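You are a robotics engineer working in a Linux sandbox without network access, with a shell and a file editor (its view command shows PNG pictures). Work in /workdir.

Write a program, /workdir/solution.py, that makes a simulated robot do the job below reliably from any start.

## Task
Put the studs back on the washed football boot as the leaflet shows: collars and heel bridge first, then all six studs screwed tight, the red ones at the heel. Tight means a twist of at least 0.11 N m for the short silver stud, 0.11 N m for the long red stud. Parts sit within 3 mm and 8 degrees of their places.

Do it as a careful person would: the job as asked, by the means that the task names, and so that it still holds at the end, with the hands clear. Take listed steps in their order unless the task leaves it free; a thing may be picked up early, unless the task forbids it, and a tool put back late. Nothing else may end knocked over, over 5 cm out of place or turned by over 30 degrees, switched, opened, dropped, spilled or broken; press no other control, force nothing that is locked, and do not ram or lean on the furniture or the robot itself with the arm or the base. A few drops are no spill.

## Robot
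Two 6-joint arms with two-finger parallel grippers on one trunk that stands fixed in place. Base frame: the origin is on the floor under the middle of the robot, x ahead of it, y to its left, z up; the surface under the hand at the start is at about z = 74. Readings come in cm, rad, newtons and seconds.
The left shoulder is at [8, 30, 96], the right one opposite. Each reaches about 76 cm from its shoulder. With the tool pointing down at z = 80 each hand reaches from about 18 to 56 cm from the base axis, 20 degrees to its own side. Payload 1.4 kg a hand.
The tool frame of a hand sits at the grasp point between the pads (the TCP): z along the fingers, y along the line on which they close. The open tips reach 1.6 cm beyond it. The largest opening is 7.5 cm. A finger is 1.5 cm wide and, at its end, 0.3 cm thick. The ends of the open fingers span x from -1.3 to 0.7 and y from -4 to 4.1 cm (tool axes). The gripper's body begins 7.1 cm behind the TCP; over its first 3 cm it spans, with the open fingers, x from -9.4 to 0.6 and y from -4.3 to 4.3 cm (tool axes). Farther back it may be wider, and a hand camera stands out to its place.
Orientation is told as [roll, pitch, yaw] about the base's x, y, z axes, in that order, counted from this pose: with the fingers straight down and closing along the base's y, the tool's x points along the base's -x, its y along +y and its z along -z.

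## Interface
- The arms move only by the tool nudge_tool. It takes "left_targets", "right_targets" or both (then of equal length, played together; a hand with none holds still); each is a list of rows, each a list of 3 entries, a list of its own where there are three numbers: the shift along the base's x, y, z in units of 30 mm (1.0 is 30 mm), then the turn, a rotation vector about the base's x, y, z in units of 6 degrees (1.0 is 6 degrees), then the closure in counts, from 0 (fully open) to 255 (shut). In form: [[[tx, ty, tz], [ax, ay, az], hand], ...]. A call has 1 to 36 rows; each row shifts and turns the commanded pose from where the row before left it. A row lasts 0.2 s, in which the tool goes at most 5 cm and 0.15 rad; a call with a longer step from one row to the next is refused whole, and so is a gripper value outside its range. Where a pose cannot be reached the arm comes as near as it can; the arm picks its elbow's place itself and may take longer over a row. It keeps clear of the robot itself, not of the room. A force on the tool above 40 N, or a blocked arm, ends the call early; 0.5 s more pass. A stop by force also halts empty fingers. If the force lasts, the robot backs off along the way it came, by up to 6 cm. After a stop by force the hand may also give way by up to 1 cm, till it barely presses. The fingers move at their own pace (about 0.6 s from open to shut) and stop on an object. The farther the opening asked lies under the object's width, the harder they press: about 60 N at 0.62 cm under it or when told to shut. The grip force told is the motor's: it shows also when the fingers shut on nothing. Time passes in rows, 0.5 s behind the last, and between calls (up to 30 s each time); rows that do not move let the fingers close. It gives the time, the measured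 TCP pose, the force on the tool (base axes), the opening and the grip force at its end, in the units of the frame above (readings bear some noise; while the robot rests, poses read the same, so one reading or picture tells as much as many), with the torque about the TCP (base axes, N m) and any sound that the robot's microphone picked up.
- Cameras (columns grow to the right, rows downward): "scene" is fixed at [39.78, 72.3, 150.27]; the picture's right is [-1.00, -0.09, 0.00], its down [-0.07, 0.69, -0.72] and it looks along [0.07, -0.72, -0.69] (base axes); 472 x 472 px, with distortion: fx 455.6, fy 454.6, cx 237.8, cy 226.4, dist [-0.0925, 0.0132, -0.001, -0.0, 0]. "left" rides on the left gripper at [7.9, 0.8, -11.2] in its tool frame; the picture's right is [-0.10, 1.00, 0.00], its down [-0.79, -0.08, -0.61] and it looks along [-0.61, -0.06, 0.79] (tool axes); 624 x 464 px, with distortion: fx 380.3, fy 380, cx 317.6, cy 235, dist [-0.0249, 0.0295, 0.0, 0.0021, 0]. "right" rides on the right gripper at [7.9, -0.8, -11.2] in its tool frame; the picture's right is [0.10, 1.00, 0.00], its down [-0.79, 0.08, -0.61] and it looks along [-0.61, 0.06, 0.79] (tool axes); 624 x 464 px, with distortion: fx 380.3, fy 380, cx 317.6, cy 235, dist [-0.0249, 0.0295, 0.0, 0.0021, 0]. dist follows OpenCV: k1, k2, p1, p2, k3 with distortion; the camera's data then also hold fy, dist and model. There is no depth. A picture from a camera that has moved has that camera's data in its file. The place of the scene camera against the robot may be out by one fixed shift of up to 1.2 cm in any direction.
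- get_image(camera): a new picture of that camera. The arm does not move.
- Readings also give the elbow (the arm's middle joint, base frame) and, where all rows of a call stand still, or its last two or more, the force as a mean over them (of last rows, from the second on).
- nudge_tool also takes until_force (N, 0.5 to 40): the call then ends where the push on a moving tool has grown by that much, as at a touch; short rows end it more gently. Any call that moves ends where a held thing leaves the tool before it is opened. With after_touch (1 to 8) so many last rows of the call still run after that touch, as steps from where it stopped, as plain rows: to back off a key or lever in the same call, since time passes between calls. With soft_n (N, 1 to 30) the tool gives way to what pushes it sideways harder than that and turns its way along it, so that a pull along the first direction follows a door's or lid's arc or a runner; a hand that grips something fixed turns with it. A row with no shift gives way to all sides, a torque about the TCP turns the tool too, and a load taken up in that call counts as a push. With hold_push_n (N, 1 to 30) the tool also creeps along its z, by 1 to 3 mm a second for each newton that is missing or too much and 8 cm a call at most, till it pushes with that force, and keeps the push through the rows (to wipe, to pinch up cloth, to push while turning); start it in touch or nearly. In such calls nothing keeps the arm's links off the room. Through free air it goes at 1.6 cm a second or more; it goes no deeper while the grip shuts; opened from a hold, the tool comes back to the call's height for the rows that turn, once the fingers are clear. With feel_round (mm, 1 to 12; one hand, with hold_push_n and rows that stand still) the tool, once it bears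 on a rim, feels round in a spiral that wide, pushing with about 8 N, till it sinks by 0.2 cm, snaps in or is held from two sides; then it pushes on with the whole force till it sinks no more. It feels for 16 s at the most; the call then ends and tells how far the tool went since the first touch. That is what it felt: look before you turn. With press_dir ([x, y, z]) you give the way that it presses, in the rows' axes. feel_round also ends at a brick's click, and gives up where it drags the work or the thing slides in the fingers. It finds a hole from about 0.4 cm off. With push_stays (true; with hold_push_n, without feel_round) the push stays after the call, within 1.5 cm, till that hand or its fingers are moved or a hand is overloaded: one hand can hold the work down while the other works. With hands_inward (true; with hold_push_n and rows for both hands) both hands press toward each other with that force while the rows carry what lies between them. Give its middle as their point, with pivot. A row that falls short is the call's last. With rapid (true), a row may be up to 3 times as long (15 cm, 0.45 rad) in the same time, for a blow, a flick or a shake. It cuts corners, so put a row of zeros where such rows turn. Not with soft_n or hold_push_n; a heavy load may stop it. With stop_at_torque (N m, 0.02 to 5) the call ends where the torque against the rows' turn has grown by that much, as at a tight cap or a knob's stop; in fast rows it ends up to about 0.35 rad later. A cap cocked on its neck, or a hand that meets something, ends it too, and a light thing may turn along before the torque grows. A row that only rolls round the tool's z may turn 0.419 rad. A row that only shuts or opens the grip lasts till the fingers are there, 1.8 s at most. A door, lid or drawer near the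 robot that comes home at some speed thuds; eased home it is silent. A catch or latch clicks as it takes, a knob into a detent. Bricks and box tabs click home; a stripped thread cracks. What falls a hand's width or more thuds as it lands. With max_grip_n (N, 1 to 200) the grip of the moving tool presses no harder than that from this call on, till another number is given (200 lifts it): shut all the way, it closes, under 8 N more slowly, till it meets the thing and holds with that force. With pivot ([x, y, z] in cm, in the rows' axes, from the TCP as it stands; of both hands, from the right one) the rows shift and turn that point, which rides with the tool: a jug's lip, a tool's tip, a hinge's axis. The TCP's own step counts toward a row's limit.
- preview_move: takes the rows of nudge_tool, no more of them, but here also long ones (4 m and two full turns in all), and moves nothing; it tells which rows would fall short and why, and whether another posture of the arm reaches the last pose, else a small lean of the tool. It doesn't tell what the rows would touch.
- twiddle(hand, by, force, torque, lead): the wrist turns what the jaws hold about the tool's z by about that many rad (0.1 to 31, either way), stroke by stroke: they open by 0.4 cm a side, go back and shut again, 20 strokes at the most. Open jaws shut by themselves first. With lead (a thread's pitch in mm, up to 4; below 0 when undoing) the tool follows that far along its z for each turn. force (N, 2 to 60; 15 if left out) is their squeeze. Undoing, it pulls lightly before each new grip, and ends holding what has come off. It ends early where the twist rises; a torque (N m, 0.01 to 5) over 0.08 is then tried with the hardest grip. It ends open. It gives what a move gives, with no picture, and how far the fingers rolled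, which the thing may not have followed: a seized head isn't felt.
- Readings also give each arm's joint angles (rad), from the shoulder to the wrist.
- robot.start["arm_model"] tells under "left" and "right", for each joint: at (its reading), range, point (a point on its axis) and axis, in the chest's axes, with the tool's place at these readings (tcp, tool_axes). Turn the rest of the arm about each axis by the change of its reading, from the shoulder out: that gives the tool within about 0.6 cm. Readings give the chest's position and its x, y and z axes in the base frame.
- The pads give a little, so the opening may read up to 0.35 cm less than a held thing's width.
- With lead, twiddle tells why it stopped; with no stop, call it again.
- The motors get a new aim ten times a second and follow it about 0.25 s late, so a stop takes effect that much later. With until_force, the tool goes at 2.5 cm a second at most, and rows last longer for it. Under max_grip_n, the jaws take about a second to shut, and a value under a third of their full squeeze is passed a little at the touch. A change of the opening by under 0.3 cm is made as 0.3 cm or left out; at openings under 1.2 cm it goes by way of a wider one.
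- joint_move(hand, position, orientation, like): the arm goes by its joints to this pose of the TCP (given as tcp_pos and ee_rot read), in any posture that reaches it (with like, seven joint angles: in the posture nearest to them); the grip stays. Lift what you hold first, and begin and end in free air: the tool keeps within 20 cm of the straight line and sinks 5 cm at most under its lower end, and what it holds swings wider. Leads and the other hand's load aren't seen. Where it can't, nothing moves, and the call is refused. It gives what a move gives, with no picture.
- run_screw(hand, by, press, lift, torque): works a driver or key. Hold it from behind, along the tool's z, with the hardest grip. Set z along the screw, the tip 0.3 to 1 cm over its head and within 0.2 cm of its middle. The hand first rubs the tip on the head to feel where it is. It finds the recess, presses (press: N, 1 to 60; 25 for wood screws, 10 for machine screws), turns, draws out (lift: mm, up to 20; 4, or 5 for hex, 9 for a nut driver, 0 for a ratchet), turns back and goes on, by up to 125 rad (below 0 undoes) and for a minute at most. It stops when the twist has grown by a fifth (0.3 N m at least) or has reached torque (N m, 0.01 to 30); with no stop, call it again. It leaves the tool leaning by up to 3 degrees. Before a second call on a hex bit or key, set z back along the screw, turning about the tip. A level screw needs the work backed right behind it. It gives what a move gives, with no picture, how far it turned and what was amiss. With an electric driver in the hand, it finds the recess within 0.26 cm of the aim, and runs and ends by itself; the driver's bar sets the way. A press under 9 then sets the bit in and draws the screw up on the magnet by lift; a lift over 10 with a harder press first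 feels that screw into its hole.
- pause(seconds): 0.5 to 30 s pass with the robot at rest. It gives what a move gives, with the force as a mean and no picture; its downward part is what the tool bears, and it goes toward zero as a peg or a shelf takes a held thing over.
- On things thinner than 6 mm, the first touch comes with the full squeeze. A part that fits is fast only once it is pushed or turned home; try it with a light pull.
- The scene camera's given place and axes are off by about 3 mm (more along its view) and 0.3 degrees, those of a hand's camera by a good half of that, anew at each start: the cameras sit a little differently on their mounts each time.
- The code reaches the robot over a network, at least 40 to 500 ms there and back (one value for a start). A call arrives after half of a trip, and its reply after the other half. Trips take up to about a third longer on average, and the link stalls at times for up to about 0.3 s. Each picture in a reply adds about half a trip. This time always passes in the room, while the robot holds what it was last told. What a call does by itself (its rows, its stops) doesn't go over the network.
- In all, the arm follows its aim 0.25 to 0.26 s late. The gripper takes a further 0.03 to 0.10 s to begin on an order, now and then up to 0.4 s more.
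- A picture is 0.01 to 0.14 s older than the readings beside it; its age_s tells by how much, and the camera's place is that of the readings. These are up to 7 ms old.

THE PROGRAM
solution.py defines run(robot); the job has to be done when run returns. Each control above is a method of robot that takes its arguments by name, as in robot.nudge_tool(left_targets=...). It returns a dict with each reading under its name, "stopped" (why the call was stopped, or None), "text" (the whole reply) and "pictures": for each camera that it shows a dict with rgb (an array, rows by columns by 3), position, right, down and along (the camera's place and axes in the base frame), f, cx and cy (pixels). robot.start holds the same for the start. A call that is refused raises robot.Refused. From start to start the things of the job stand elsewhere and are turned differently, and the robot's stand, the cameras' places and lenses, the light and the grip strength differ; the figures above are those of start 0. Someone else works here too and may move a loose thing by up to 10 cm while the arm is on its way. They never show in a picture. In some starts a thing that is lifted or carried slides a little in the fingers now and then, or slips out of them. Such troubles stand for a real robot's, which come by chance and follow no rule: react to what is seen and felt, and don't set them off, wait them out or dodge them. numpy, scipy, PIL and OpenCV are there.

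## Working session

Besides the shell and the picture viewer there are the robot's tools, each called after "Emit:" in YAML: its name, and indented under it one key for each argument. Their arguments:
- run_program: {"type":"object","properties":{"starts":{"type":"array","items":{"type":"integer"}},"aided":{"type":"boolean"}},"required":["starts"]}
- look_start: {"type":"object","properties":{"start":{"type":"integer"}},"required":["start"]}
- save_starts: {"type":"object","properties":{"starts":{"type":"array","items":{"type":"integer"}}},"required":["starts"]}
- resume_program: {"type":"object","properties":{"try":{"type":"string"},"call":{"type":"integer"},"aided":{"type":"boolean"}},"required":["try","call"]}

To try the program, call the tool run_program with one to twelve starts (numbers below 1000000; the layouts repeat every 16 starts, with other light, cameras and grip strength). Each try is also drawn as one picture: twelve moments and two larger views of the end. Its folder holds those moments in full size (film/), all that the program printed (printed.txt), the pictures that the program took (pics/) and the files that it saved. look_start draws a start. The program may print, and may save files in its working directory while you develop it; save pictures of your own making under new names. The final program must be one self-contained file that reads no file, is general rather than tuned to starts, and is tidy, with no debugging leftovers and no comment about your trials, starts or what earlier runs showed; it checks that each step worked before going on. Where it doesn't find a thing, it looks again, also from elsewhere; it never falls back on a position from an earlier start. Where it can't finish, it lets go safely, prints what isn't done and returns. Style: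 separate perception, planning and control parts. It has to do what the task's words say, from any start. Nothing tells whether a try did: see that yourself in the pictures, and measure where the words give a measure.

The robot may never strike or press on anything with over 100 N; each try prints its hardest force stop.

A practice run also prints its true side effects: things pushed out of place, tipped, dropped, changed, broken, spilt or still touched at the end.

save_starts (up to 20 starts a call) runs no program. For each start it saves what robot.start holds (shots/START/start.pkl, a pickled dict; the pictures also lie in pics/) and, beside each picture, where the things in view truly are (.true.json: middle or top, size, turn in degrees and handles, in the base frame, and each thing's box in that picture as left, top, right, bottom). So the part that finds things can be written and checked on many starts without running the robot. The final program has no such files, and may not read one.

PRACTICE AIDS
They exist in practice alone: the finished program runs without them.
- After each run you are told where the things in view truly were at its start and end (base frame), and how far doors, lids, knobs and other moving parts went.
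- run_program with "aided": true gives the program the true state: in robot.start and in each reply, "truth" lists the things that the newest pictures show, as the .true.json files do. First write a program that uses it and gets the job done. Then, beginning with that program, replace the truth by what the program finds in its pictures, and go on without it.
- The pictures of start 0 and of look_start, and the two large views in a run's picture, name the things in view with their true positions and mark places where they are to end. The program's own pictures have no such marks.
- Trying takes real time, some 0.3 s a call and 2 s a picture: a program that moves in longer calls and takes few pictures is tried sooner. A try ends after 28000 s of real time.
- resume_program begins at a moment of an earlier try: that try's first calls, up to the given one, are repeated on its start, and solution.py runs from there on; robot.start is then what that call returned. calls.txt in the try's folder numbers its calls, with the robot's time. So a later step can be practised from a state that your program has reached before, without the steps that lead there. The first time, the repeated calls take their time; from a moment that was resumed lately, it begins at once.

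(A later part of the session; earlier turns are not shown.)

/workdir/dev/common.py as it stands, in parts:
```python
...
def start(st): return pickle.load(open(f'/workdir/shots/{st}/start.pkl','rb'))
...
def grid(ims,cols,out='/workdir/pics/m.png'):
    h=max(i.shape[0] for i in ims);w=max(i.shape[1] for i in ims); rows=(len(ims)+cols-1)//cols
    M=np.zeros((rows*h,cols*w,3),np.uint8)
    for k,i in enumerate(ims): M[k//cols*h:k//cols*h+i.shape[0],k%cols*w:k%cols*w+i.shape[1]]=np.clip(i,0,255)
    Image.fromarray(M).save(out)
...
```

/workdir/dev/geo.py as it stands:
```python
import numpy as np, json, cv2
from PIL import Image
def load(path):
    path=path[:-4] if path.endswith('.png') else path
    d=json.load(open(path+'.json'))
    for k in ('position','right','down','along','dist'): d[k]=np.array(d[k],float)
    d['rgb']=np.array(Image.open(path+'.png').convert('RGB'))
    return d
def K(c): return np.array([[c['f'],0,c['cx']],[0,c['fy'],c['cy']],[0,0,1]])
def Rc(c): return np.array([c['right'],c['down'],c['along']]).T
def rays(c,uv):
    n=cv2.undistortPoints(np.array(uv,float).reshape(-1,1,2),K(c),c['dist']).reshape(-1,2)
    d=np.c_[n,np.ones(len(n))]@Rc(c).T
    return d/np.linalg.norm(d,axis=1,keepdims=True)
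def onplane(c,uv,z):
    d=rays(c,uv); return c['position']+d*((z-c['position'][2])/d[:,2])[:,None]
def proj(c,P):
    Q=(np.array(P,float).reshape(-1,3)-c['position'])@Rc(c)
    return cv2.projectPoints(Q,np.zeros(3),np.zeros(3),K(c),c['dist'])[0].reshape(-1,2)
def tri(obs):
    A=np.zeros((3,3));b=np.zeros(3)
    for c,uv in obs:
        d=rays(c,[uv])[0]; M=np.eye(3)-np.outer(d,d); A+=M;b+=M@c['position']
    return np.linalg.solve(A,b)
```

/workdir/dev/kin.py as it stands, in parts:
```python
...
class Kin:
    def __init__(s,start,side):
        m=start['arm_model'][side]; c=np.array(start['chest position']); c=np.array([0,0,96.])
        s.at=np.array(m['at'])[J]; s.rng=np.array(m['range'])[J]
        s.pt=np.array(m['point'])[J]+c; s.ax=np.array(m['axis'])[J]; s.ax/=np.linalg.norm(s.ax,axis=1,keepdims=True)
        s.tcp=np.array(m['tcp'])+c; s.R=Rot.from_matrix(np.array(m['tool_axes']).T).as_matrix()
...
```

```bash
cd /workdir; cat src/c_vision.py src/d_belief.py
```

```text
# =============================================================================
# Perception: pictures
# =============================================================================

class Picture:
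    """One picture with its lens, and colour maps made from it on demand."""

    def __init__(self, data):
        self.focal = np.array([data["f"], data.get("fy", data["f"])], float)
        self.centre = np.array([data["cx"], data["cy"]], float)
        self.dist = np.array(data.get("dist", np.zeros(5)), float)
        u, _, v = np.linalg.svd(np.array([data["right"], data["down"], data["along"]], float).T)
        self.told = Pose(data["position"], u @ v)
        rgb = np.asarray(data["rgb"], np.float32)[..., :3]
        self.size = np.array(rgb.shape[1::-1])
        grey = rgb.mean(axis=2)
        mid = (grey > 45) & (grey < 215)
        cast = np.median(rgb[mid] / grey[mid, None], axis=0) if mid.any() else np.ones(3, np.float32)
        self.rgb = cv2.GaussianBlur(rgb / cast, (0, 0), 0.6)
        self.grey = self.rgb.mean(axis=2)
        self.maps = {}

    def project(self, camera, points):
        """Pixels of world points; those behind or far beside the camera land far outside."""
        q = camera.local(np.atleast_2d(points))
        xy = q[:, :2] / np.maximum(q[:, 2:], 1e-3)
        xy[q[:, 2] < 0.5] = 9.0
        x, y = np.clip(xy, -1.5, 1.5).T
        k1, k2, p1, p2, k3 = self.dist
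        rr = np.minimum(x * x + y * y, 2.0)
        gain = 1 + rr * (k1 + rr * (k2 + rr * k3))
        bent = xy * gain[:, None] + np.c_[2 * p1 * x * y + p2 * (rr + 2 * x * x),
                                          p1 * (rr + 2 * y * y) + 2 * p2 * x * y]
        return bent * self.focal + self.centre

    def pixel_rate(self, camera, points):
        """Change of each point's pixel with its world position (n x 2 x 3)."""
        here = self.project(camera, points)
        return np.stack([(self.project(camera, points + step) - here) / 1e-3
                         for step in 1e-3 * np.eye(3)], axis=2)

    def rays(self, camera, pixels):
        lens = np.array([[self.focal[0], 0, self.centre[0]], [0, self.focal[1], self.centre[1]], [0, 0, 1]])
        xy = cv2.undistortPoints(np.array(pixels, float).reshape(-1, 1, 2), lens, self.dist).reshape(-1, 2)
        rays = np.c_[xy, np.ones(len(xy))] @ camera.R.T
        return rays / np.linalg.norm(rays, axis=1, keepdims=True)

    def on_level(self, camera, pixels, z):
        rays = self.rays(camera, pixels)
        return camera.p + rays * ((z - camera.p[2]) / np.minimum(rays[:, 2:], -1e-3))

    def contains(self, pixels, border=4):
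        return np.all((pixels >= border) & (pixels < self.size - border), axis=1)

    def colour(self, hue):
        """Two maps of a hue: one that drops by about 1 across its outline, one linear in light."""
        if hue not in self.maps:
            r, g, b = np.moveaxis(self.rgb, 2, 0)
            if hue == "yellow":
                maps = np.clip(((g - b) / (g + 20) - 0.2) / 0.22, 0, 1), g - b
            elif hue == "brass":
                maps = np.log(np.maximum(r - b, 0) + 25) / 0.8, r - 0.9 * b
            elif hue == "red":
                maps = np.clip(((r - g) / (r + 20) - 0.3) / 0.2, 0, 1), r - 1.3 * g
            elif hue == "wood":
                maps = np.clip(((r - b) / (r + 20) - 0.12) / 0.18, 0, 1), r - b
            elif hue == "white":
                maps = np.log(self.grey + 20) / 0.3, self.grey
            else:
                maps = -np.log(self.grey + 20) / 0.3, -self.grey
            self.maps[hue] = maps
        return self.maps[hue]


def sample(image, pixels):
    flat = np.asarray(pixels, float).reshape(-1, 2)
    values = ndimage.map_coordinates(image, flat.T[::-1], order=1, mode="nearest")
    return values.reshape(np.shape(pixels)[:-1])


class Outline:
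    """Points along the visible silhouette of a shape, with their pixels and outward normals."""

    def __init__(self, picture, camera, shape, pose, covers=(), count=36):
        points, normals, owners = [np.zeros((0, 3))], [np.zeros((0, 2))], [np.zeros(0)]
        for k, piece in enumerate(shape.pieces):
            if camera.local(pose.apply(piece))[:, 2].min() < 1.5:
                continue
            pixels = picture.project(camera, pose.apply(piece))
            ring = cv2.convexHull(pixels.astype(np.float32), returnPoints=False).ravel()
            after = np.roll(ring, -1)
            edges = pixels[after] - pixels[ring]
            lengths = np.linalg.norm(edges, axis=1) + 1e-9
            ends = np.cumsum(lengths)
            n = int(np.clip(ends[-1] / 2.5, 12, count))
            along = (np.arange(n) + 0.5) / n * ends[-1]
            i = np.searchsorted(ends, along)
            part = 1 - (ends[i] - along) / lengths[i]
            points.append(piece[ring[i]] + part[:, None] * (piece[after[i]] - piece[ring[i]]))
            normals.append(edges[i, ::-1] * [1, -1] / lengths[i, None])
            owners.append(np.full(n, k))
        self.points, self.normals, owners = np.vstack(points), np.vstack(normals), np.concatenate(owners)
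        eye = pose.local(camera.p)
        self.keep(~shape.blocks(eye, eye + 1.5 * (self.points - eye), 0.04, skip=owners))
        self.whole = max(len(self.points), 1)
        world = pose.apply(self.points)
        seen = picture.contains(picture.project(camera, world), 6)
        for cover, place in covers:
            seen &= ~cover.blocks(place.local(camera.p), place.local(world), 0.05)
        self.keep(seen)
        self.pixels = picture.project(camera, pose.apply(self.points))

    def keep(self, chosen):
        self.points, self.normals = self.points[chosen], self.normals[chosen]
        if hasattr(self, "pixels"):
            self.pixels = self.pixels[chosen]

    def best_shift(self, picture, hue, reach):
        """The shift in the picture at which the outline fits best, and a score up to 1."""
        reach = int(reach)
        pad = reach + 4
        share = np.pad(picture.colour(hue)[0], pad, mode="edge")
        total = np.zeros((2 * reach + 1,) * 2, np.float32)
        for pixel, normal in zip(self.pixels, self.normals):
            (u, v), (a, b) = (np.rint(pixel + side * normal).astype(int) + pad - reach for side in (-1.5, 2.5))
            total += np.clip(share[v:v + len(total), u:u + len(total)]
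                             - share[b:b + len(total), a:a + len(total)], -0.5, 1)
        total = cv2.GaussianBlur(total, (0, 0), 1.0) / len(self.pixels)
        v, u = np.unravel_index(total.argmax(), total.shape)
        return np.array([u, v], float) - reach, float(total[v, u])

    def edges(self, picture, hue, reach):
        """How far out along each normal the true edge lies, and which edges are clear."""
        steps = np.arange(-reach - 3, reach + 3.01, 0.5)
        aside = self.normals[:, ::-1] * [1, -1]
        lines = self.pixels[:, None] + steps[:, None] * self.normals[:, None]
        share, strength = (np.mean([sample(image, lines + k * aside[:, None]) for k in (-1, 0, 1)], axis=0)
                           for image in picture.colour(hue))
        drop = np.minimum(ndimage.correlate1d(share, [0.25] * 4 + [0] + [-0.25] * 4, axis=1), 1.0)
        rough = np.argmax(np.where(np.abs(steps) <= reach, drop - 0.03 * np.abs(steps), -9), axis=1)
        near = np.abs(steps - steps[rough, None] + 0.25) <= 2.3
        fall = np.maximum(-np.gradient(strength, axis=1), 0) * near
        fall = np.maximum(fall - 0.5 * fall.max(axis=1, keepdims=True), 0) + 1e-9 * near
        return fall @ steps / fall.sum(axis=1), drop[np.arange(len(rough)), rough] > 0.35

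# =============================================================================
# Perception: one Kalman filter over the arms' errors and the places of things
# =============================================================================

def carried(rate, lever):
    """Rate of a frame's twist, taken about a point that lies at lever from its origin."""
    return np.vstack([rate[:3] + np.cross(rate[3:].T, lever).T, rate[3:]])


class Belief:
    """Mean and covariance of all unknowns; each hand, camera and thing owns a slot in them."""

    def __init__(self):
        self.mean, self.cov = np.zeros(0), np.zeros((0, 0))

    def new_slot(self, spread):
        first, count = len(self.mean), len(spread)
        self.mean, self.cov = np.pad(self.mean, (0, count)), np.pad(self.cov, (0, count))
        slot = slice(first, first + count)
        self.loosen(slot, spread)
        return slot

    def rate(self, slot, columns):
        rate = np.zeros((len(columns), len(self.mean)))
        rate[:, slot] = columns
        return rate

    def loosen(self, slot, spread):
        self.cov[slot, slot] += np.diag(np.square(spread))

    def fade(self, slot, kept):
        self.mean[slot] *= kept
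        self.cov[slot] *= kept
        self.cov[:, slot] *= kept

    def derive(self, slot, rate):
        """Restart a slot at zero, as uncertain as the given function of all unknowns."""
        change = np.eye(len(self.mean))
        change[slot] = rate
        self.mean[slot] = 0
        self.cov = change @ self.cov @ change.T

    def spread(self, rate):
        return np.sqrt(np.maximum(np.einsum("ij,jk,ik->i", rate, self.cov, rate), 0))

    def correct(self, rate, miss, noise, prior=None):
        """Take in measurements that miss their prediction; with prior, as a step of an iteration."""
        mean, cov = prior or (self.mean, self.cov)
        gain = np.linalg.solve(rate @ cov @ rate.T + noise, rate @ cov).T
        self.mean = mean + gain @ (miss + rate @ (self.mean - mean))
        cov = cov - gain @ rate @ cov
        self.cov = (cov + cov.T) / 2


class Hand:
    """Where a tool truly is: its reading, the arm's smooth error, the swing joint's play, and a drift."""

    DRIFT = np.array([0.06] * 3 + [0.004] * 3)
    PLAY = 0.0028

    def __init__(self, belief, side):
        self.belief, self.side, self.model = belief, side, ARMS[side]
        self.errors = belief.new_slot(np.ones(22))
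        self.drift = belief.new_slot(self.DRIFT)
        self.reading = self.q = self.basis = self.force = self.torque = None
        self.width = self.grip_force = self.slack = 0.0

    def read(self, reply):
        roll, pitch, yaw = reply[self.side + "_ee_rot"]
        self.move_to(Pose(reply[self.side + "_tcp_pos"], rot_z(yaw) @ rot_y(pitch) @ rot_x(roll) @ TOOL_DOWN))
        self.width, self.grip_force = reply[self.side + "_gripper_width"], reply[self.side + "_grip_force"]
        self.force, self.torque = (np.array(reply[self.side + key], float) for key in ("_force", "_torque"))

    def move_to(self, reading):
        q = self.model.solve(reading)
        if self.reading is not None:
            step = self.reading.twist_to(reading)
            moved = np.linalg.norm(step[:3]) + 10 * np.linalg.norm(step[3:])
            kept = np.exp(-(moved + 3 * min(moved, 0.4)) / 10)
            self.belief.fade(self.drift, kept)
            self.belief.loosen(self.drift, self.DRIFT * np.sqrt(1 - kept**2))
            self.slack = np.clip(self.slack - (q[0] - self.q[0]), -self.PLAY, self.PLAY)
        self.reading, self.q, self.basis = reading, q, self.model.error_basis(q)

    @property
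    def pose(self):
        twist = self.basis @ self.belief.mean[self.errors] + self.belief.mean[self.drift]
        return self.reading.twisted(twist).turned(rot_z(self.slack), self.model.base)

    def rate(self):
        return self.belief.rate(self.errors, self.basis) + self.belief.rate(self.drift, np.eye(6))

    def reading_for(self, pose):
        """What the motors will read when the tool truly is at the pose, the play aside."""
        reading = pose
        for _ in range(3):
            error = self.model.error_basis(self.model.solve(reading)) @ self.belief.mean[self.errors]
            reading = pose.twisted(-error - self.belief.mean[self.drift])
        return reading


class Thing:
    """A rigid body or camera that stands in the room or rides on a holder; parts are (shape, place) pairs."""

    def __init__(self, belief, pose, spread, parts=(), holder=None):
        self.belief, self.nominal, self.parts, self.holder = belief, pose, list(parts), holder
        self.slot = belief.new_slot(spread)

    @property
    def local(self):
        return self.nominal.twisted(self.belief.mean[self.slot])

    @property
    def pose(self):
        return self.holder.pose @ self.local if self.holder else self.local

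    def rate(self):
        if not self.holder:
            return self.belief.rate(self.slot, np.eye(6))
        base = self.holder.pose
        return (self.belief.rate(self.slot, np.kron(np.eye(2), base.R))
                + carried(self.holder.rate(), base.R @ self.local.p))

    def hand_to(self, holder):
        """From now on it rides on the holder, or stands in the room if that is None."""
        pose, rate = self.pose, self.rate()
        if holder:
            base = holder.pose
            rate = np.kron(np.eye(2), base.R.T) @ (rate - carried(holder.rate(), pose.p - base.p))
            pose = base.inverse() @ pose
        self.belief.derive(self.slot, rate)
        self.nominal, self.holder = pose, holder

    def put(self, pose, spread, holder=None):
        """Forget what was known and assume the pose, given in the holder's frame."""
        self.belief.fade(self.slot, 0.0)
        self.belief.loosen(self.slot, spread)
        self.nominal, self.holder = pose, holder

    def loosen(self, spread):
        self.belief.loosen(self.slot, spread)

    def solids(self):
        pose = self.pose
        return [(shape, pose @ place) for shape, place in self.parts]


class View:
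    """A picture from a known camera; fits the outlines of things to it and so corrects the belief."""

    def __init__(self, picture, camera, covers):
        self.picture, self.camera, self.covers, self.belief = picture, camera, covers, camera.belief

    def outline(self, thing, part):
        shape, place = part
        covers = [solid for other in self.covers for solid, own in zip(other.solids(), other.parts)
                  if own is not part]
        outline = Outline(self.picture, self.camera.pose, shape, thing.pose @ place, covers)
        return outline if len(outline.points) >= max(8, 0.3 * outline.whole) else None

    def pixel_rate(self, thing, points):
        """Change of the pixels of a thing's world points with all unknowns (n x 2 x unknowns)."""
        camera = self.camera.pose
        rate = carried(thing.rate(), camera.p - thing.pose.p) - self.camera.rate()
        slope = self.picture.pixel_rate(camera, points)
        return np.concatenate([slope, np.cross((points - camera.p)[:, None], slope)], axis=2) @ rate

    def lock_on(self, targets):
        """Search each target within its uncertainty, the best first; gives those that were found."""
        found, pending = [], list(targets)
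        while pending:
            trials = []
            for thing, part in pending:
                outline = self.outline(thing, part)
                if outline:
                    rate = self.pixel_rate(thing, (thing.pose @ part[1]).apply([part[0].middle]))[0]
                    reach = np.clip(3.5 * self.belief.spread(rate).max() + 2, 3, 45)
                    shift, score = outline.best_shift(self.picture, part[0].hue, reach)
                    if score > 0.4:
                        trials.append((score * min(len(outline.points), 24), thing, part, rate, shift))
            if not trials:
                break
            _, thing, part, rate, shift = max(trials, key=lambda trial: trial[0])
            self.belief.correct(rate, shift, np.eye(2) * 1.5**2)
            found.append((thing, part))
            pending = [(trial[1], trial[2]) for trial in trials if trial[2] is not part]
        return found

    def edge_terms(self, thing, part, reach):
        outline = self.outline(thing, part)
        if not outline:
            return None
        miss, clear = outline.edges(self.picture, part[0].hue, reach)
        if clear.sum() < 6:
            return None
        points, normals, miss = outline.points[clear], outline.normals[clear], miss[clear]
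        rate = np.einsum("ni,nij->nj", normals, self.pixel_rate(thing, (thing.pose @ part[1]).apply(points)))
        noise = np.diag(0.4**2 * (1 + (miss / (0.3 * reach))**2)) + 0.3**2 + 0.2**2 * normals @ normals.T
        return rate, miss, noise, np.sum(np.abs(miss) < 1.2) / len(clear)

    def fit(self, *things, only=None):
        """Gives, for each part that was seen, the share of its visible outline that fits."""
        prior = self.belief.mean.copy(), self.belief.cov.copy()
        found = self.lock_on([(thing, part) for thing in things for part in thing.parts
                              if part[0].hue and (only is None or part in only)])
        shares = {}
        for reach in (4, 3, 2, 2):
            terms = {part: term for thing, part in found for term in [self.edge_terms(thing, part, reach)] if term}
            if not terms:
                self.belief.mean, self.belief.cov = prior
                return {}
            rates, misses, noises, fits = zip(*terms.values())
            self.belief.correct(np.vstack(rates), np.concatenate(misses), block_diag(*noises), prior)
            shares = dict(zip(terms, fits))
        return shares
```

```bash
cd /workdir; cat src/h_arm.py dev/common.py dev/harness.py dev/build.sh
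```

```text
# =============================================================================
# Control: one arm
# =============================================================================

def closure_for(width):
    return int(round(np.clip(255 * (1 - width / 7.5), 0, 255)))


def straight_path(start, end, step=2.5):
    twist = start.twist_to(end)
    count = max(1, int(np.ceil(max(np.linalg.norm(twist[:3]) / step, np.linalg.norm(twist[3:]) / 0.12))))
    return [start.twisted(twist * k / count) for k in range(1, count + 1)]


def joint_path(model, q_start, q_end, step=3.5):
    poses = [model.forward(q_start + (q_end - q_start) * k / 12) for k in range(13)]
    twists = np.array([a.twist_to(b) for a, b in zip(poses, poses[1:])])
    count = int(12 * max(np.linalg.norm(twists[:, :3], axis=1).max() / step,
                         np.linalg.norm(twists[:, 3:], axis=1).max() / 0.125)) + 1
    return [model.forward(q_start + (q_end - q_start) * k / count) for k in range(1, count + 1)]


class Arm:
    """Moves one tool to true poses; aim is the pose that the motors were last told."""

    def __init__(self, rig, side):
        self.rig, self.side, self.model = rig, side, ARMS[side]
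        self.hand = Hand(rig.belief, side)
        self.hand.read(rig.robot.start)
        self.aim, self.closure = self.hand.reading, closure_for(self.hand.width)
        self.mount = self.hand.reading.inverse() @ Picture(rig.robot.start["pictures"][side]).told
        self.camera = Thing(rig.belief, self.mount, [0.2] * 3 + [0.002] * 3, holder=self.hand)
        self.gripper = Thing(rig.belief, Pose(), np.zeros(6), holder=self.hand)

    def send(self, aims, closure=None, **options):
        """Play aims as rows; tells whether all of them ran."""
        self.closure = self.closure if closure is None else closure
        for first in range(0, len(aims), 36):
            rows = []
            for aim in aims[first:first + 36]:
                step = self.aim.twist_to(aim)
                rows.append([list(step[:3] / 3), list(step[3:] / (6 * DEG)), self.closure])
                self.aim = aim
            reply = self.rig.robot.nudge_tool(**{self.side + "_targets": rows}, **options)
            self.rig.absorb(reply)
            if reply["stopped"] or "out of reach" in reply["text"]:
                self.aim = self.hand.reading
                return False
        return True

    def line(self, pose, closure=None, step=2.5, **options):
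        return self.send(straight_path(self.aim, self.hand.reading_for(pose), step), closure, **options)

    def shift(self, shift, step=2.5, **options):
        return self.send(straight_path(self.aim, self.aim.shifted(shift), step), **options)

    def settle(self, pose, level=0.06, height=0.12, tries=6):
        """Trim the aim till the tool rests at the pose, in spite of friction and play."""
        for _ in range(tries):
            here = self.hand.pose
            miss = here.twist_to(pose)
            lever = np.cross(UP, here.p - self.model.base)
            aside = miss[:3] @ lever / np.linalg.norm(lever)
            if np.hypot(*miss[:2]) < level and abs(miss[2]) < height:
                return True
            if abs(aside) > 0.7 * level:
                miss[:3] += lever * (self.hand.slack + np.sign(aside) * self.hand.PLAY)
            miss[3:] *= 0.5
            self.send(straight_path(self.aim, self.aim.twisted(miss)))
        return False

    def look(self):
        picture = Picture(self.rig.robot.get_image(camera=self.side)["pictures"][self.side])
        self.hand.move_to(picture.told @ self.mount.inverse())
        self.gripper.parts = gripper_parts(self.hand.width)
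        return View(picture, self.camera, [self.gripper])


class Rig:
    def __init__(self, robot):
        self.robot, self.belief = robot, Belief()
        self.arms = {side: Arm(self, side) for side in SIDES}

    def absorb(self, reply):
        for arm in self.arms.values():
            arm.hand.read(reply)
import sys,pickle,glob,time,json,os
from PIL import Image
import numpy as np
np.set_printoptions(precision=2,suppress=True,linewidth=170)
SRC='\n'.join(open(f).read() for f in sorted(glob.glob('/workdir/src/[a-y]_*.py')))
open('/tmp/whole.py','w').write(SRC)
exec(compile(SRC,'/tmp/whole.py','exec'))
def reading_pose(r,side):
    a=r[side+'_ee_rot']; return Pose(r[side+'_tcp_pos'],rot_z(a[2])@rot_y(a[1])@rot_x(a[0])@TOOL_DOWN)
def start(st): return pickle.load(open(f'/workdir/shots/{st}/start.pkl','rb'))
def logpics(run):
    log=pickle.load(open(glob.glob(f'/workdir/runs/{run}*/log.pkl')[0],'rb')); out=[]; last=None;n=-1
    for name,kw,r in log:
        if r is not None: n+=1
        if r and 'left_tcp_pos' in r: last=r
        if name=='get_image': out.append((kw['camera'],r['pictures'][kw['camera']],last,n))
    return out
def grid(ims,cols,out='/workdir/pics/m.png'):
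    h=max(i.shape[0] for i in ims);w=max(i.shape[1] for i in ims); rows=(len(ims)+cols-1)//cols
    M=np.zeros((rows*h,cols*w,3),np.uint8)
    for k,i in enumerate(ims): M[k//cols*h:k//cols*h+i.shape[0],k%cols*w:k%cols*w+i.shape[1]]=np.clip(i,0,255)
    Image.fromarray(M).save(out)
def zoom(rgb,c,half,z,marks=(),flip=True,text=None):
    u0=np.round(c).astype(int)-half
    im=cv2.getRectSubPix(np.ascontiguousarray(rgb),(2*half,2*half),tuple(map(float,u0+half-.5)))
    im=cv2.resize(im,None,fx=z,fy=z,interpolation=cv2.INTER_CUBIC)
    for U,col in marks:
        for u in np.reshape(U,(-1,2)):
            if np.abs(u).max()<5000: cv2.circle(im,tuple(np.round((u-u0+.5)*z-.5).astype(int)),1,col,-1)
    im=np.ascontiguousarray(im[::-1,::-1] if flip else im)
    if text: cv2.putText(im,text,(2,12),cv2.FONT_HERSHEY_SIMPLEX,.45,(0,255,255),1)
    return im
def plot(series,w=300,h=260,title=''):
    im=np.full((h,w,3),255,np.uint8); S=[(np.arange(len(s[0])),s[0]) if len(s)==1 else s for s in series]
    X=np.concatenate([s[0] for s in S]);Y=np.concatenate([s[1] for s in S]); x0,x1,y0,y1=X.min(),X.max()+1e-9,Y.min(),Y.max()+1e-9
    f=lambda x,y:(int(35+(x-x0)/(x1-x0)*(w-45)),int(h-20-(y-y0)/(y1-y0)*(h-40)))
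    for v in np.linspace(y0,y1,5): cv2.line(im,f(x0,v),f(x1,v),(220,220,220)); cv2.putText(im,'%.3g'%v,(0,f(x0,v)[1]),0,.33,(0,0,0))
    for v in np.linspace(x0,x1,5): cv2.line(im,f(v,y0),f(v,y1),(220,220,220)); cv2.putText(im,'%.3g'%v,(f(v,y0)[0]-10,h-5),0,.33,(0,0,0))
    for (x,y),c in zip(S,[(220,0,0),(0,150,0),(0,0,255),(200,150,0),(180,0,200),(0,170,200)]*3):
        p=np.array([f(a,b) for a,b in zip(x,y)]); cv2.polylines(im,[p],False,c,1,cv2.LINE_AA)
        for u in p: cv2.circle(im,tuple(u),2,c,-1)
    cv2.putText(im,title,(40,12),0,.4,(0,0,0)); return im
def loadlog(run):
    d=glob.glob(f'/workdir/runs/{run}*')[0]; return d,pickle.load(open(d+'/log.pkl','rb'))
def runpics(run):
    d,log=loadlog(run); files=sorted(glob.glob(d+'/pics/*.png'),key=lambda f:int(os.path.basename(f).split('_')[0])); files=[f for f in files if not os.path.basename(f).startswith('000')]
    out=[];n=-1;k=0
    for name,kw,r in log:
        if r is not None: n+=1
        if r and 'left_tcp_pos' in r: last=r
        if name=='get_image':
            out.append((kw['camera'],dict(r['pictures'][kw['camera']],file=files[k]),last,n)); k+=1
    return out
def withrgb(p): return dict(p,rgb=np.array(Image.open(p['file']).convert('RGB')))

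# ---- development harness (not part of the final program) ----
import pickle as _pickle, traceback as _tb, sys as _sys, os as _os, time as _time
np.set_printoptions(precision=2, suppress=True, linewidth=200)
class Log:
    def __init__(s, robot):
        s.robot=robot; s.start=robot.start; s.Refused=robot.Refused; s.n=0; s.last=robot.start
        s.log=[('start',{},s.strip(robot.start))]
    def strip(s,r):
        r=dict(r); r['pictures']={c:{k:v for k,v in p.items() if k!='rgb'} for c,p in (r.get('pictures') or {}).items()}; return r
    def __getattr__(s,name):
        f=getattr(s.robot,name)
        def call(**kw):
            r=f(**kw); s.log.append((name,kw,s.strip(r))); s.n+=1
            if 'left_tcp_pos' in r: s.last=r
            return r
        return call
    def note(s,name,**kw): s.log.append((name,kw,None))
    def save(s): _pickle.dump(s.log,open('log.pkl','wb'))
def show(arm,tag=''):
    h=arm.hand; r=arm.rig.robot; e=arm.aim.twist_to(h.reading)
    print(r.n,tag,arm.side[0],'p',h.pose.p,'lag',e[:3],np.degrees(e[3:]),'F',h.force,'T',h.torque,'w',h.width,h.grip_force,r.last['stopped'] or '')
def goj(arm,pose,closure=None,**kw):
    q=arm.model.solve(arm.hand.reading_for(pose))
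    assert arm.model.margin(q)>0,('unreachable',pose.p,q)
    return arm.send(joint_path(arm.model,arm.model.solve(arm.aim),q),closure,**kw)
def gol(arm,pose,closure=None,step=2.5,**kw):
    return arm.send(straight_path(arm.aim,arm.hand.reading_for(pose),step),closure,**kw)
def azim(arm,p): return bearing(np.array(p)-arm.model.base)
def run(robot):
    robot=Log(robot)
    try: main(robot)
    except Exception: _tb.print_exc(file=_sys.stdout)
    finally: robot.save()
def grasp_pose(point,yaw,tilt):
    R=tool_rotation(yaw,tilt); return Pose(np.array(point,float)-.12*heading(yaw)-R@TIP,R)
def see(arm,*things,tag=''):
    v=arm.look(); a=[arm.hand.pose.local(t.pose.p) for t in things]; sh=v.fit(*things)
    print(arm.rig.robot.n,tag,'see',np.round(list(sh.values()),2),'jump',[arm.hand.pose.local(t.pose.p)-b for t,b in zip(things,a)]); return v
def truth(robot,name,near):
    for n,kw,r in robot.log[::-1]:
        if r and r.get('truth'):
            T=[t for t in r['truth'] if name in t['name'] and level_gap(t['centre'],near)<3]
            if T: return min(T,key=lambda t:level_gap(t['centre'],near))
class _Pick(_pickle.Pickler):
    def persistent_id(s,o):
        if isinstance(o,Log): return 'robot'
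        if isinstance(o,type) and globals().get(o.__name__) is o: return 'g:'+o.__name__
        return _NAMES.get(id(o))
class _Unpick(_pickle.Unpickler):
    def persistent_load(s,k): return s.robot if k=='robot' else _OBJS[k] if k in _OBJS else globals()[k[2:]]
_OBJS={'o:'+k:v for k,v in list(globals().items()) if isinstance(v,Shape)}; _OBJS.update({'a:'+k:v for k,v in ARMS.items()}); _NAMES={id(v):k for k,v in _OBJS.items()}
def checkpoint(robot,state,tag=''):
    with open('ck_%d.pkl'%robot.n,'wb') as f: _Pick(f).dump(state)
    print('CHECKPOINT',robot.n,tag)
def restore(robot,run,n):
    import glob
    with open(glob.glob('/workdir/runs/%s*/ck_%d.pkl'%(run,n))[0],'rb') as f:
        u=_Unpick(f); u.robot=robot; robot.n=n; return u.load()
#!/bin/bash
cd /workdir; cat src/[a-y]_*.py dev/harness.py "dev/$1" > solution.py; python -c "import ast;ast.parse(open('/workdir/solution.py').read())"
```

```bash
cd /workdir; cat dev/x2.py dev/x4.py dev/x5.py dev/sock0.py
```

```text
def main(robot):
    rig=Rig(robot); B=rig.belief; L,R=rig.arms['left'],rig.arms['right']
    for A in (L,R):
        A.gripper.parts=gripper_parts(7.5); View(Picture(robot.start['pictures'][A.side]),A.camera,[A.gripper]).fit(A.gripper)
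    boot=Thing(B,Pose([49.9,11.5,89.9]),[1,1,.3,0,0,.03],[(BOSS,Pose(p)) for p in SOCKETS])
    L.shift([0,0,9]); goj(L,Pose([42,25,101],tool_rotation(-10*DEG,20*DEG)),closure_for(4))
    for p,y,t in (([48,4,99],0,25),([50.5,2,96],30,40),([50.5,2,96],-30,40)):
        goj(L,Pose(p,tool_rotation(azim(L,p)+y*DEG,t*DEG))); see(L,boot)
    goj(L,Pose([42,28,98],tool_rotation(0,20*DEG)))
    c=np.array([43.8,31,74]); tilt=30*DEG
    collar=Thing(B,Pose(c),[.5,.5,0,0,0,0],[(COLLAR,Pose())])
    goj(L,grasp_pose(c+[-2,0,6],0,10*DEG)); see(L,collar)
    print(truth(robot,'collar',c))
    goj(L,grasp_pose(collar.pose.p+[0,0,1.8],0,tilt)); see(L,collar)
    g=lambda h: grasp_pose(collar.pose.p+[0,0,h],0,tilt)
    L.line(g(.5)); print(L.settle(g(.2))); show(L); see(L,collar); print(L.settle(g(.12))); show(L,'miss %s'%(g(.12).p-L.hand.pose.p))
    L.send([L.aim]*3,255,max_grip_n=15); show(L); collar.hand_to(L.hand); collar.loosen([.1,.1,.1,.03,.03,.03]); print(collar.local.p)
    see(L,collar); L.shift([0,0,5]); see(L,collar); print(collar.local.p, np.degrees(rot_log(collar.pose.R)))
    goj(L,Pose([42,28,97],tool_rotation(0,tilt))); see(L,collar)
    seat=lambda: boot.pose.apply(SOCKETS[3]); yaw=azim(L,seat())
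    def over(h): return Pose(seat()+[0,0,h],rot_z(yaw))@collar.local.inverse()
    goj(L,over(4)); see(L,boot,collar); L.line(over(1.2)); see(L,boot,collar)
    print(L.settle(over(.9))); see(L,boot,collar); show(L,'off %s'%(collar.pose.p-seat()))
    print(L.settle(over(.9))); see(L,boot,collar); show(L,'off %s'%(collar.pose.p-seat()))
    checkpoint(robot,(rig,boot,collar))
    for k in range(6):
        L.shift([0,0,-.25]); show(L,'off %s'%(collar.pose.p-seat()))
    see(L,boot,collar); show(L,'off %s'%(collar.pose.p-seat()))
    collar.hand_to(None); L.send([L.aim]*3,closure_for(3.2)); L.shift([0,0,3]); collar.loosen([.1]*3+[.03]*3); see(L,boot,collar); print(collar.pose.p-seat(),truth(robot,'collar',seat()))
    goj(L,Pose([35,35,100],tool_rotation(10*DEG,tilt)))
    block=Thing(B,Pose([44.6,-24.1,74],rot_z(22*DEG)),[.3,.3,0,0,0,.03],[(BLOCK,Pose())])
    R.send([R.aim],closure_for(3)); see(R,block)
    goj(R,Pose([42,-26,84],tool_rotation(0,10*DEG))); see(R,block)
    hole=lambda: block.pose.apply(BLOCK_HOLES[1]); print(hole(),truth(robot,'silver',hole()))
    yaw=9*DEG; tilt=40*DEG
    g=lambda h: grasp_pose(hole()+[0,0,h],yaw,tilt)
    goj(R,g(3)); see(R,block); R.line(g(.6)); print(R.settle(g(.25))); see(R,block); print(R.settle(g(.15))); show(R,'miss %s'%(g(.15).p-R.hand.pose.p))
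    checkpoint(robot,(rig,boot,collar,block))
    R.send([R.aim]*3,255,max_grip_n=15); show(R); see(R,block)
    stud=Thing(B,Pose(hole(),rot_z(yaw)),[.03]*3+[.01]*3); stud.hand_to(R.hand); print(stud.local.p)
    R.shift([0,0,3],step=.5); show(R); see(R,block); print(truth(robot,'silver',hole()))
    goj(R,Pose([40,-22,97],tool_rotation(20*DEG,tilt))); R.look()
    yaw=azim(R,seat())+55*DEG
    def over(h,dy=0): return Pose(seat()+[0,0,1+h],rot_z(yaw+dy))@stud.local.inverse()
    goj(R,over(5,-55*DEG)); see(R,boot,collar); goj(R,over(3)); see(R,boot,collar); R.line(over(1.8)); print(R.settle(over(1.5))); see(R,boot,collar)
    print(R.settle(over(1.5))); see(R,boot,collar); show(R,'off %s'%(stud.pose.p-seat())); print(stud.pose.p,truth(robot,'silver',seat()),truth(robot,'collar',seat()))
    checkpoint(robot,(rig,boot,collar,block,stud))
    for k in range(6):
        R.shift([0,0,-.25]); show(R,'off %s'%(stud.pose.p-seat()))
    see(R,boot,collar); show(R,'off %s'%(stud.pose.p-seat())); print(truth(robot,'silver',seat()),truth(robot,'collar',seat()))
    checkpoint(robot,(rig,boot,collar,block,stud))
def main(robot):
    rig,boot,collar,block,stud=restore(robot,'008',76); R=rig.arms['right']
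    seat=lambda: boot.pose.apply(SOCKETS[3]); tilt=40*DEG; az=azim(R,seat())
    def T(tag):
        t=truth(robot,'silver',seat()); c=truth(robot,'collar',seat())
        show(R,'%s %s y%s t%s col %s tip %s'%(tag,t['centre'],t['yaw'],t['tilt'],c['yaw'],R.hand.pose.apply(TIP)+.12*heading(bearing(-R.hand.pose.R[:,0]))-seat()))
        txt=robot.last['text'].split('\n'); ex=[l for l in txt if not l.startswith(('left','right_','chest','time','right joints'))]
        if ex: print('   ',ex)
    def arc(a,b,h,closure,step=7,**kw):
        n=int(np.ceil(abs(b-a)/step)); hs=np.linspace(*h,n+1)
        return R.send([R.hand.reading_for(grasp_pose(seat()+[0,0,hs[k]],az+(a+(b-a)*k/n)*DEG,tilt)) for k in range(1,n+1)],closure,**kw)
    T('start')
    for a in range(55,-65,-20): arc(a,a-20,(1.3,1.3),255); T('turn')
    h=1.65
    for s in range(18):
        R.send([R.aim],closure_for(2.4)); T('open')
        arc(-65,55,(h+.3,h+.3),closure_for(2.4)); T('back')
        if s%4==0: see(R,boot,collar)
        R.settle(grasp_pose(seat()+[0,0,h],az+55*DEG,tilt),level=.15,height=.15); T('set')
        R.send([R.aim],255,max_grip_n=15); T('grip')
        checkpoint(robot,(rig,boot,collar,block,stud))
        arc(55,-5,(h,h),255); T('half')
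        arc(-5,-65,(h,h),255); T('TURN %d'%s)
        h=max(h-.025,1.25)
def main(robot):
    rig,boot,collar,block,stud=restore(robot,'010',204); R=rig.arms['right']
    seat=lambda: boot.pose.apply(SOCKETS[3]); tilt=40*DEG; az=azim(R,seat())
    def T(tag):
        t=truth(robot,'silver',seat()); h=R.hand; e=R.aim.twist_to(h.reading)
        print(robot.n,tag,'stud',t['yaw'],'tool %.1f'%(bearing(-h.pose.R[:,0])/DEG),'lagz %.2f'%(e[5]/DEG),'T',h.torque,'F',h.force,'Taxis %.3f'%(h.torque[2]+np.cross(h.pose.p-seat(),h.force)[2]/100),'w',h.width,h.grip_force)
        txt=robot.last['text'].split('\n'); ex=[l for l in txt if not l.startswith(('left','right_','chest','time','right joints'))]
        if ex: print('   ',ex)
    def arc(a,b,h,closure,step=7,**kw):
        n=int(np.ceil(abs(b-a)/step)); hs=np.linspace(*h,n+1)
        return R.send([R.hand.reading_for(grasp_pose(seat()+[0,0,hs[k]],az+(a+(b-a)*k/n)*DEG,tilt)) for k in range(1,n+1)],closure,**kw)
    h=1.25
    for a in range(55,-35,-3): arc(a,a-3,(h,h),255); T('15N')
    for f in (25,200):
        R.send([R.aim],closure_for(2.4)); arc(-35,40,(h+.3,h+.3),closure_for(2.4))
        R.settle(grasp_pose(seat()+[0,0,h],az+40*DEG,tilt),level=.15,height=.15)
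        R.send([R.aim],255,max_grip_n=f); T('grip')
        for a in range(40,-35,-3): arc(a,a-3,(h,h),255); T('%dN'%f)
    R.send([R.aim],closure_for(2.4)); R.shift([0,0,2]); R.look()
from geo import *
from scipy import ndimage as ni
import itertools
def cands(c):
    im=c['rgb'].astype(float)
    med=np.median(im.reshape(-1,3),axis=0); im=im/med*med.mean()
    y=(im[...,0]+im[...,1])/2-im[...,2]
    s=c['f']/500
    g=ni.gaussian_filter(y,2.0*s)-ni.gaussian_filter(y,6*s)
    v=ni.median_filter(im.mean(2),int(21*s)|1)
    pk=(g==ni.maximum_filter(g,7))&(g>4)&(v<0.75*med.mean())
    vv,uu=np.nonzero(pk); out=[]
    for u,v_ in zip(uu,vv):
        r=int(round(4*s))+1
        if min(u,v_)<r or max(u,v_)>471-r: continue
        w=np.clip(y[v_-r:v_+r+1,u-r:u+r+1]-10,0,25)
        if w.sum()==0: continue
        cy,cx=ni.center_of_mass(w); out.append((u-r+cx,v_-r+cy))
    return np.array(out)
T=np.array([[-9.5,2],[-9.5,-2],[3.0,3],[3.0,-3],[9,2.3],[9,-2.3]])
def fit(P,T=T):
    best=(0,None,None)
    for i,j in itertools.permutations(range(len(P)),2):
        for a,b in [(0,5),(1,4),(2,5),(3,4),(0,3),(1,2)]:
            d=P[j]-P[i]; e=T[b]-T[a]
            if abs(np.linalg.norm(d)-np.linalg.norm(e))>1.5: continue
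            th=np.arctan2(d[1],d[0])-np.arctan2(e[1],e[0]); R=np.array([[np.cos(th),-np.sin(th)],[np.sin(th),np.cos(th)]])
            Q=(T-(T[a]+T[b])/2)@R.T+(P[i]+P[j])/2
            D=np.linalg.norm(Q[:,None]-P[None],axis=2)
            sc=np.sum(np.clip(1.2-D.min(1),0,None))
            if sc>best[0]: best=(sc,np.where(D.min(1)<1.2,D.argmin(1),-1),Q)
    return best
if __name__=='__main__':
  for lay in range(16):
    obs=[]
    for st in range(lay,100,16):
        try: c=load(f'../shots/{st}/pics/000_scene')
        except: continue
        uv=cands(c)
        if len(uv)<4: continue
        P=onplane(c,uv,88.5)[:,:2]; sc,idx,Q=fit(P)
        if idx is None: continue
        print(lay,st,len(uv),round(sc,1),(idx>=0).sum(),Q.round(1).tolist())
        if (idx>=0).all(): obs.append((c,uv[idx]))
    if len(obs)>1 and max(np.linalg.norm(a[0]['position']-b[0]['position']) for a in obs for b in obs)>40:
        X=np.array([tri([(c,u[k]) for c,u in obs]) for k in range(6)]); print('   TRI',X.round(2).tolist())
        d=lambda a,b: round(np.linalg.norm(X[a,:2]-X[b,:2]),2)
        m=(X[0::2]+X[1::2])[:,:2]/2
        print('   ',d(0,1),d(2,3),d(4,5),np.linalg.norm(m[1]-m[0]).round(2),np.linalg.norm(m[2]-m[1]).round(2))
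```

```bash
cd /workdir; cat dev/t3.py; ls shots/2 shots/2/pics; cat shots/2/pics/000_scene.true.json | head -c 3500; ls runs/006_start9 runs/006_start9/pics runs/005_start2/pics | head -120
```

```text
from common import *
for st in range(16):
    T={}
    for k in range(st,100,16):
        for f in glob.glob(f'../shots/{k}/pics/*.true.json'):
            d=json.load(open(f)); d=d if isinstance(d,list) else d.get('things',d)
            for t in d: T[(t['name'],round(t['centre'][0]),round(t['centre'][1]))]=t
    print(st,' | '.join('%s %.0f,%.0f%s'%(t['name'].split()[-1][:4],*t['centre'][:2],(' y%d'%t['yaw'] if t['name'][-1] in 'ekt' or t['tilt'] else '')) for k,t in sorted(T.items()) if 'stud' != t['name'].split()[-1] or t['tilt']))
shots/2:
pics
start.pkl

shots/2/pics:
000_left.json
000_left.png
000_left.true.json
000_right.json
000_right.png
000_right.true.json
000_scene.json
000_scene.png
000_scene.true.json
{"time_s": 0.0, "things": [{"name": "yellow stud collar", "centre": [38.8, 19.6, 74.5], "size": [2.1, 2.1, 1.0], "yaw": -72.0, "tilt": 0, "foot_top_z": [74.0, 75.0], "box": [126, 248, 137, 259]}, {"name": "yellow stud collar", "centre": [53.8, 29.1, 74.5], "size": [2.1, 2.1, 1.0], "yaw": 114.0, "tilt": 0, "foot_top_z": [74.0, 75.0], "box": [98, 174, 108, 186]}, {"name": "yellow stud collar", "centre": [43.4, 12.7, 74.5], "size": [2.1, 2.1, 1.0], "yaw": 93.0, "tilt": 0, "foot_top_z": [74.0, 75.0], "box": [165, 232, 175, 244]}, {"name": "yellow stud collar", "centre": [43.8, 31.0, 74.5], "size": [2.1, 2.1, 1.0], "yaw": 57.0, "tilt": 0, "foot_top_z": [74.0, 75.0], "box": [77, 219, 89, 228]}, {"name": "white heel bridge", "centre": [75.6, 27.8, 74.5], "size": [2.1, 6.1, 1.0], "yaw": 127.0, "tilt": 0, "foot_top_z": [74.0, 75.0], "box": [123, 81, 141, 105]}, {"name":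 "short silver stud", "centre": [39.5, -23.7, 76.0], "size": [1.6, 1.4, 2.3], "yaw": -68.0, "tilt": 0, "foot_top_z": [74.9, 77.2], "box": [345, 277, 353, 285]}, {"name": "short silver stud", "centre": [41.3, -27.9, 76.0], "size": [1.6, 1.4, 2.3], "yaw": -51.0, "tilt": 0, "foot_top_z": [74.9, 77.2], "box": [366, 271, 376, 279]}, {"name": "short silver stud", "centre": [43.7, -22.0, 76.0], "size": [1.6, 1.4, 2.3], "yaw": -34.0, "tilt": 0, "foot_top_z": [74.9, 77.2], "box": [338, 255, 347, 264]}, {"name": "short silver stud", "centre": [45.4, -26.2, 76.0], "size": [1.6, 1.4, 2.3], "yaw": -17.0, "tilt": 0, "foot_top_z": [74.9, 77.2], "box": [360, 250, 368, 258]}, {"name": "long red stud", "centre": [47.9, -20.3, 76.3], "size": [1.6, 1.4, 2.8], "yaw": 0.0, "tilt": 0, "foot_top_z": [74.9, 77.7], "box": [332, 233, 340, 242]}, {"name": "long red stud", "centre": [49.6, -24.6, 76.3], "size": [1.6, 1.4, 2.8], "yaw": 17.0, "tilt": 0, "foot_top_z": [74.9, 77.7], "box": [353, 229, 362, 237]}, {"name": "stud block", "centre": [44.6, -24.1, 75.0], "size": [8.4, 13.0, 2.0], "yaw": -68.0, "tilt": 0, "foot_top_z": [74.0, 76.0], "box": [322, 223, 382, 295]}, {"name": "leaflet", "centre": [72.0, -2.7, 87.3], "size": [42.0, 19.3, 26.5], "yaw": -86.0, "tilt": 0, "foot_top_z": [74.0, 100.5], "box": [157, 18, 393, 174]}]}runs/005_start2/pics:
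000_left.json
000_left.png
000_right.json
000_right.png
000_scene.json
000_scene.png
007_right.json
007_right.png
009_right.json
009_right.png
012_right.json
012_right.png
014_right.json
014_right.png
017_right.json
017_right.png
019_right.json
019_right.png
022_right.json
022_right.png
024_right.json
024_right.png
027_right.json
027_right.png
029_right.json
029_right.png
031_right.json
031_right.png
034_right.json
034_right.png
036_right.json
036_right.png
040_left.json
040_left.png
043_left.json
043_left.png
045_left.json
045_left.png
047_left.json
047_left.png
050_left.json
050_left.png
052_left.json
052_left.png
055_left.json
055_left.png
057_left.json
057_left.png
060_left.json
060_left.png
062_left.json
062_left.png
064_left.json
064_left.png
067_left.json
067_left.png
069_left.json
069_left.png
073_left.json
073_left.png
075_left.json
075_left.png
080_left.json
080_left.png
082_left.json
082_left.png
084_left.json
084_left.png
087_left.json
087_left.png
091_right.json
091_right.png
093_right.json
093_right.png
095_right.json
095_right.png
098_right.json
098_right.png

runs/006_start9:
calls.txt
film
film.png
log.pkl
pics
printed.txt
solution.py

runs/006_start9/pics:
000_left.json
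000_left.png
000_right.json
000_right.png
000_scene.json
000_scene.png
009_left.json
009_left.png
011_left.json
011_left.png
013_left.json
013_left.png
016_left.json
016_left.png
018_left.json
018_left.png
020_left.json
020_left.png
```

```bash
cd /workdir; python - <<'E'
import sys; sys.path.insert(0,'dev')
from common import *
ims=[]
for st in range(16):
    s=start(st); im=s['pictures']['scene']['rgb'].copy(); cv2.putText(im,str(st),(5,25),0,.9,(255,0,0),2); ims.append(im)
    print(st,np.round(s['pictures']['scene']['position']),s['left_tcp_pos'],s['left_ee_rot'],s['right_tcp_pos'],s['right_ee_rot'],s['chest position'] if 'chest position' in s else '')
grid(ims,4)
print(s.keys())
E
```

```text
0 [ 40.  72. 150.] [39.68, 30.2, 88.35] [0.005, 0.005, 0.0] [39.69, -30.15, 88.35] [-0.004, 0.005, 0.0] [-0.02, 0.02, 96.02]
1 [-34.  46. 132.] [40.03, 29.94, 88.34] [0.003, -0.007, -0.005] [39.88, -29.97, 88.27] [-0.004, -0.002, 0.004] [-0.01, -0.0, 96.01]
2 [ 11.  -7. 182.] [39.87, 30.17, 88.41] [0.003, -0.003, 0.002] [39.79, -29.96, 88.32] [-0.002, 0.004, 0.005] [0.01, -0.03, 96.0]
3 [ 20. -87. 158.] [39.46, 30.04, 88.61] [-0.003, 0.017, 0.0] [18.73, -62.75, 88.43] [-0.011, 0.009, -0.002] [-0.01, -0.0, 95.99]
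4 [  7.  -2. 178.] [39.79, 29.89, 88.28] [-0.002, 0.004, -0.005] [39.84, -29.98, 88.32] [-0.003, 0.002, 0.005] [0.01, -0.02, 96.01]
5 [ 25.  13. 181.] [39.81, 30.18, 88.35] [0.005, 0.001, 0.002] [39.76, -30.15, 88.23] [-0.004, 0.002, 0.0] [0.01, 0.01, 96.0]
6 [ 38. -12. 187.] [30.51, 30.03, 88.71] [0.005, 0.007, 0.0] [39.77, -30.15, 88.29] [-0.005, 0.003, 0.001] [-0.0, -0.0, 96.0]
7 [  0.  74. 179.] [39.75, 29.84, 88.36] [-0.005, 0.003, -0.005] [39.94, -30.17, 88.35] [-0.003, -0.003, -0.002] [0.02, 0.0, 95.99]
8 [ 24.  23. 180.] [39.73, 30.15, 88.36] [0.002, 0.005, 0.002] [39.87, -29.94, 88.31] [-0.004, 0.0, 0.005] [-0.0, -0.02, 96.01]
9 [ 33.  61. 170.] [39.83, 30.05, 88.35] [-0.003, -0.002, 0.002] [39.82, -29.97, 88.33] [-0.003, 0.004, 0.006] [-0.02, 0.02, 96.01]
10 [ 20.   4. 177.] [39.69, 30.19, 88.32] [0.006, 0.005, 0.002] [39.73, -30.0, 88.32] [-0.004, 0.005, 0.003] [-0.0, -0.02, 96.02]
11 [ 11.   7. 182.] [39.71, 29.82, 88.27] [-0.003, 0.005, -0.006] [39.82, -29.96, 88.35] [-0.004, 0.002, 0.005] [0.0, 0.01, 96.0]
12 [-19.  34. 147.] [39.8, 30.19, 88.39] [0.004, 0.0, 0.002] [26.66, -58.95, 88.19] [-0.009, 0.005, 0.0] [0.01, -0.01, 96.01]
13 [ 47.  60. 162.] [39.71, 30.02, 88.38] [-0.004, 0.005, 0.002] [39.79, -29.93, 88.31] [-0.005, 0.002, 0.005] [0.03, 0.01, 95.99]
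14 [ 22.  -2. 183.] [39.87, 30.08, 88.37] [-0.004, -0.001, 0.002] [39.77, -30.04, 88.34] [0.004, 0.002, 0.0] [-0.0, 0.01, 96.01]
15 [ 15.   1. 186.] [39.58, 30.08, 88.6] [-0.004, 0.013, 0.002] [39.41, -30.2, 88.33] [-0.004, 0.017, -0.002] [0.0, -0.0, 96.0]
dict_keys(['stopped', 'text', 'time_s', 'left_tcp_pos', 'left_ee_rot', 'left_force', 'left_torque', 'left_gripper_width', 'left_grip_force', 'left_joint angles', 'left_elbow', 'right_tcp_pos', 'right_ee_rot', 'right_force', 'right_torque', 'right_gripper_width', 'right_grip_force', 'right_joint angles', 'right_elbow', 'chest position', 'chest axes', 'pictures', 'arm_model'])
```

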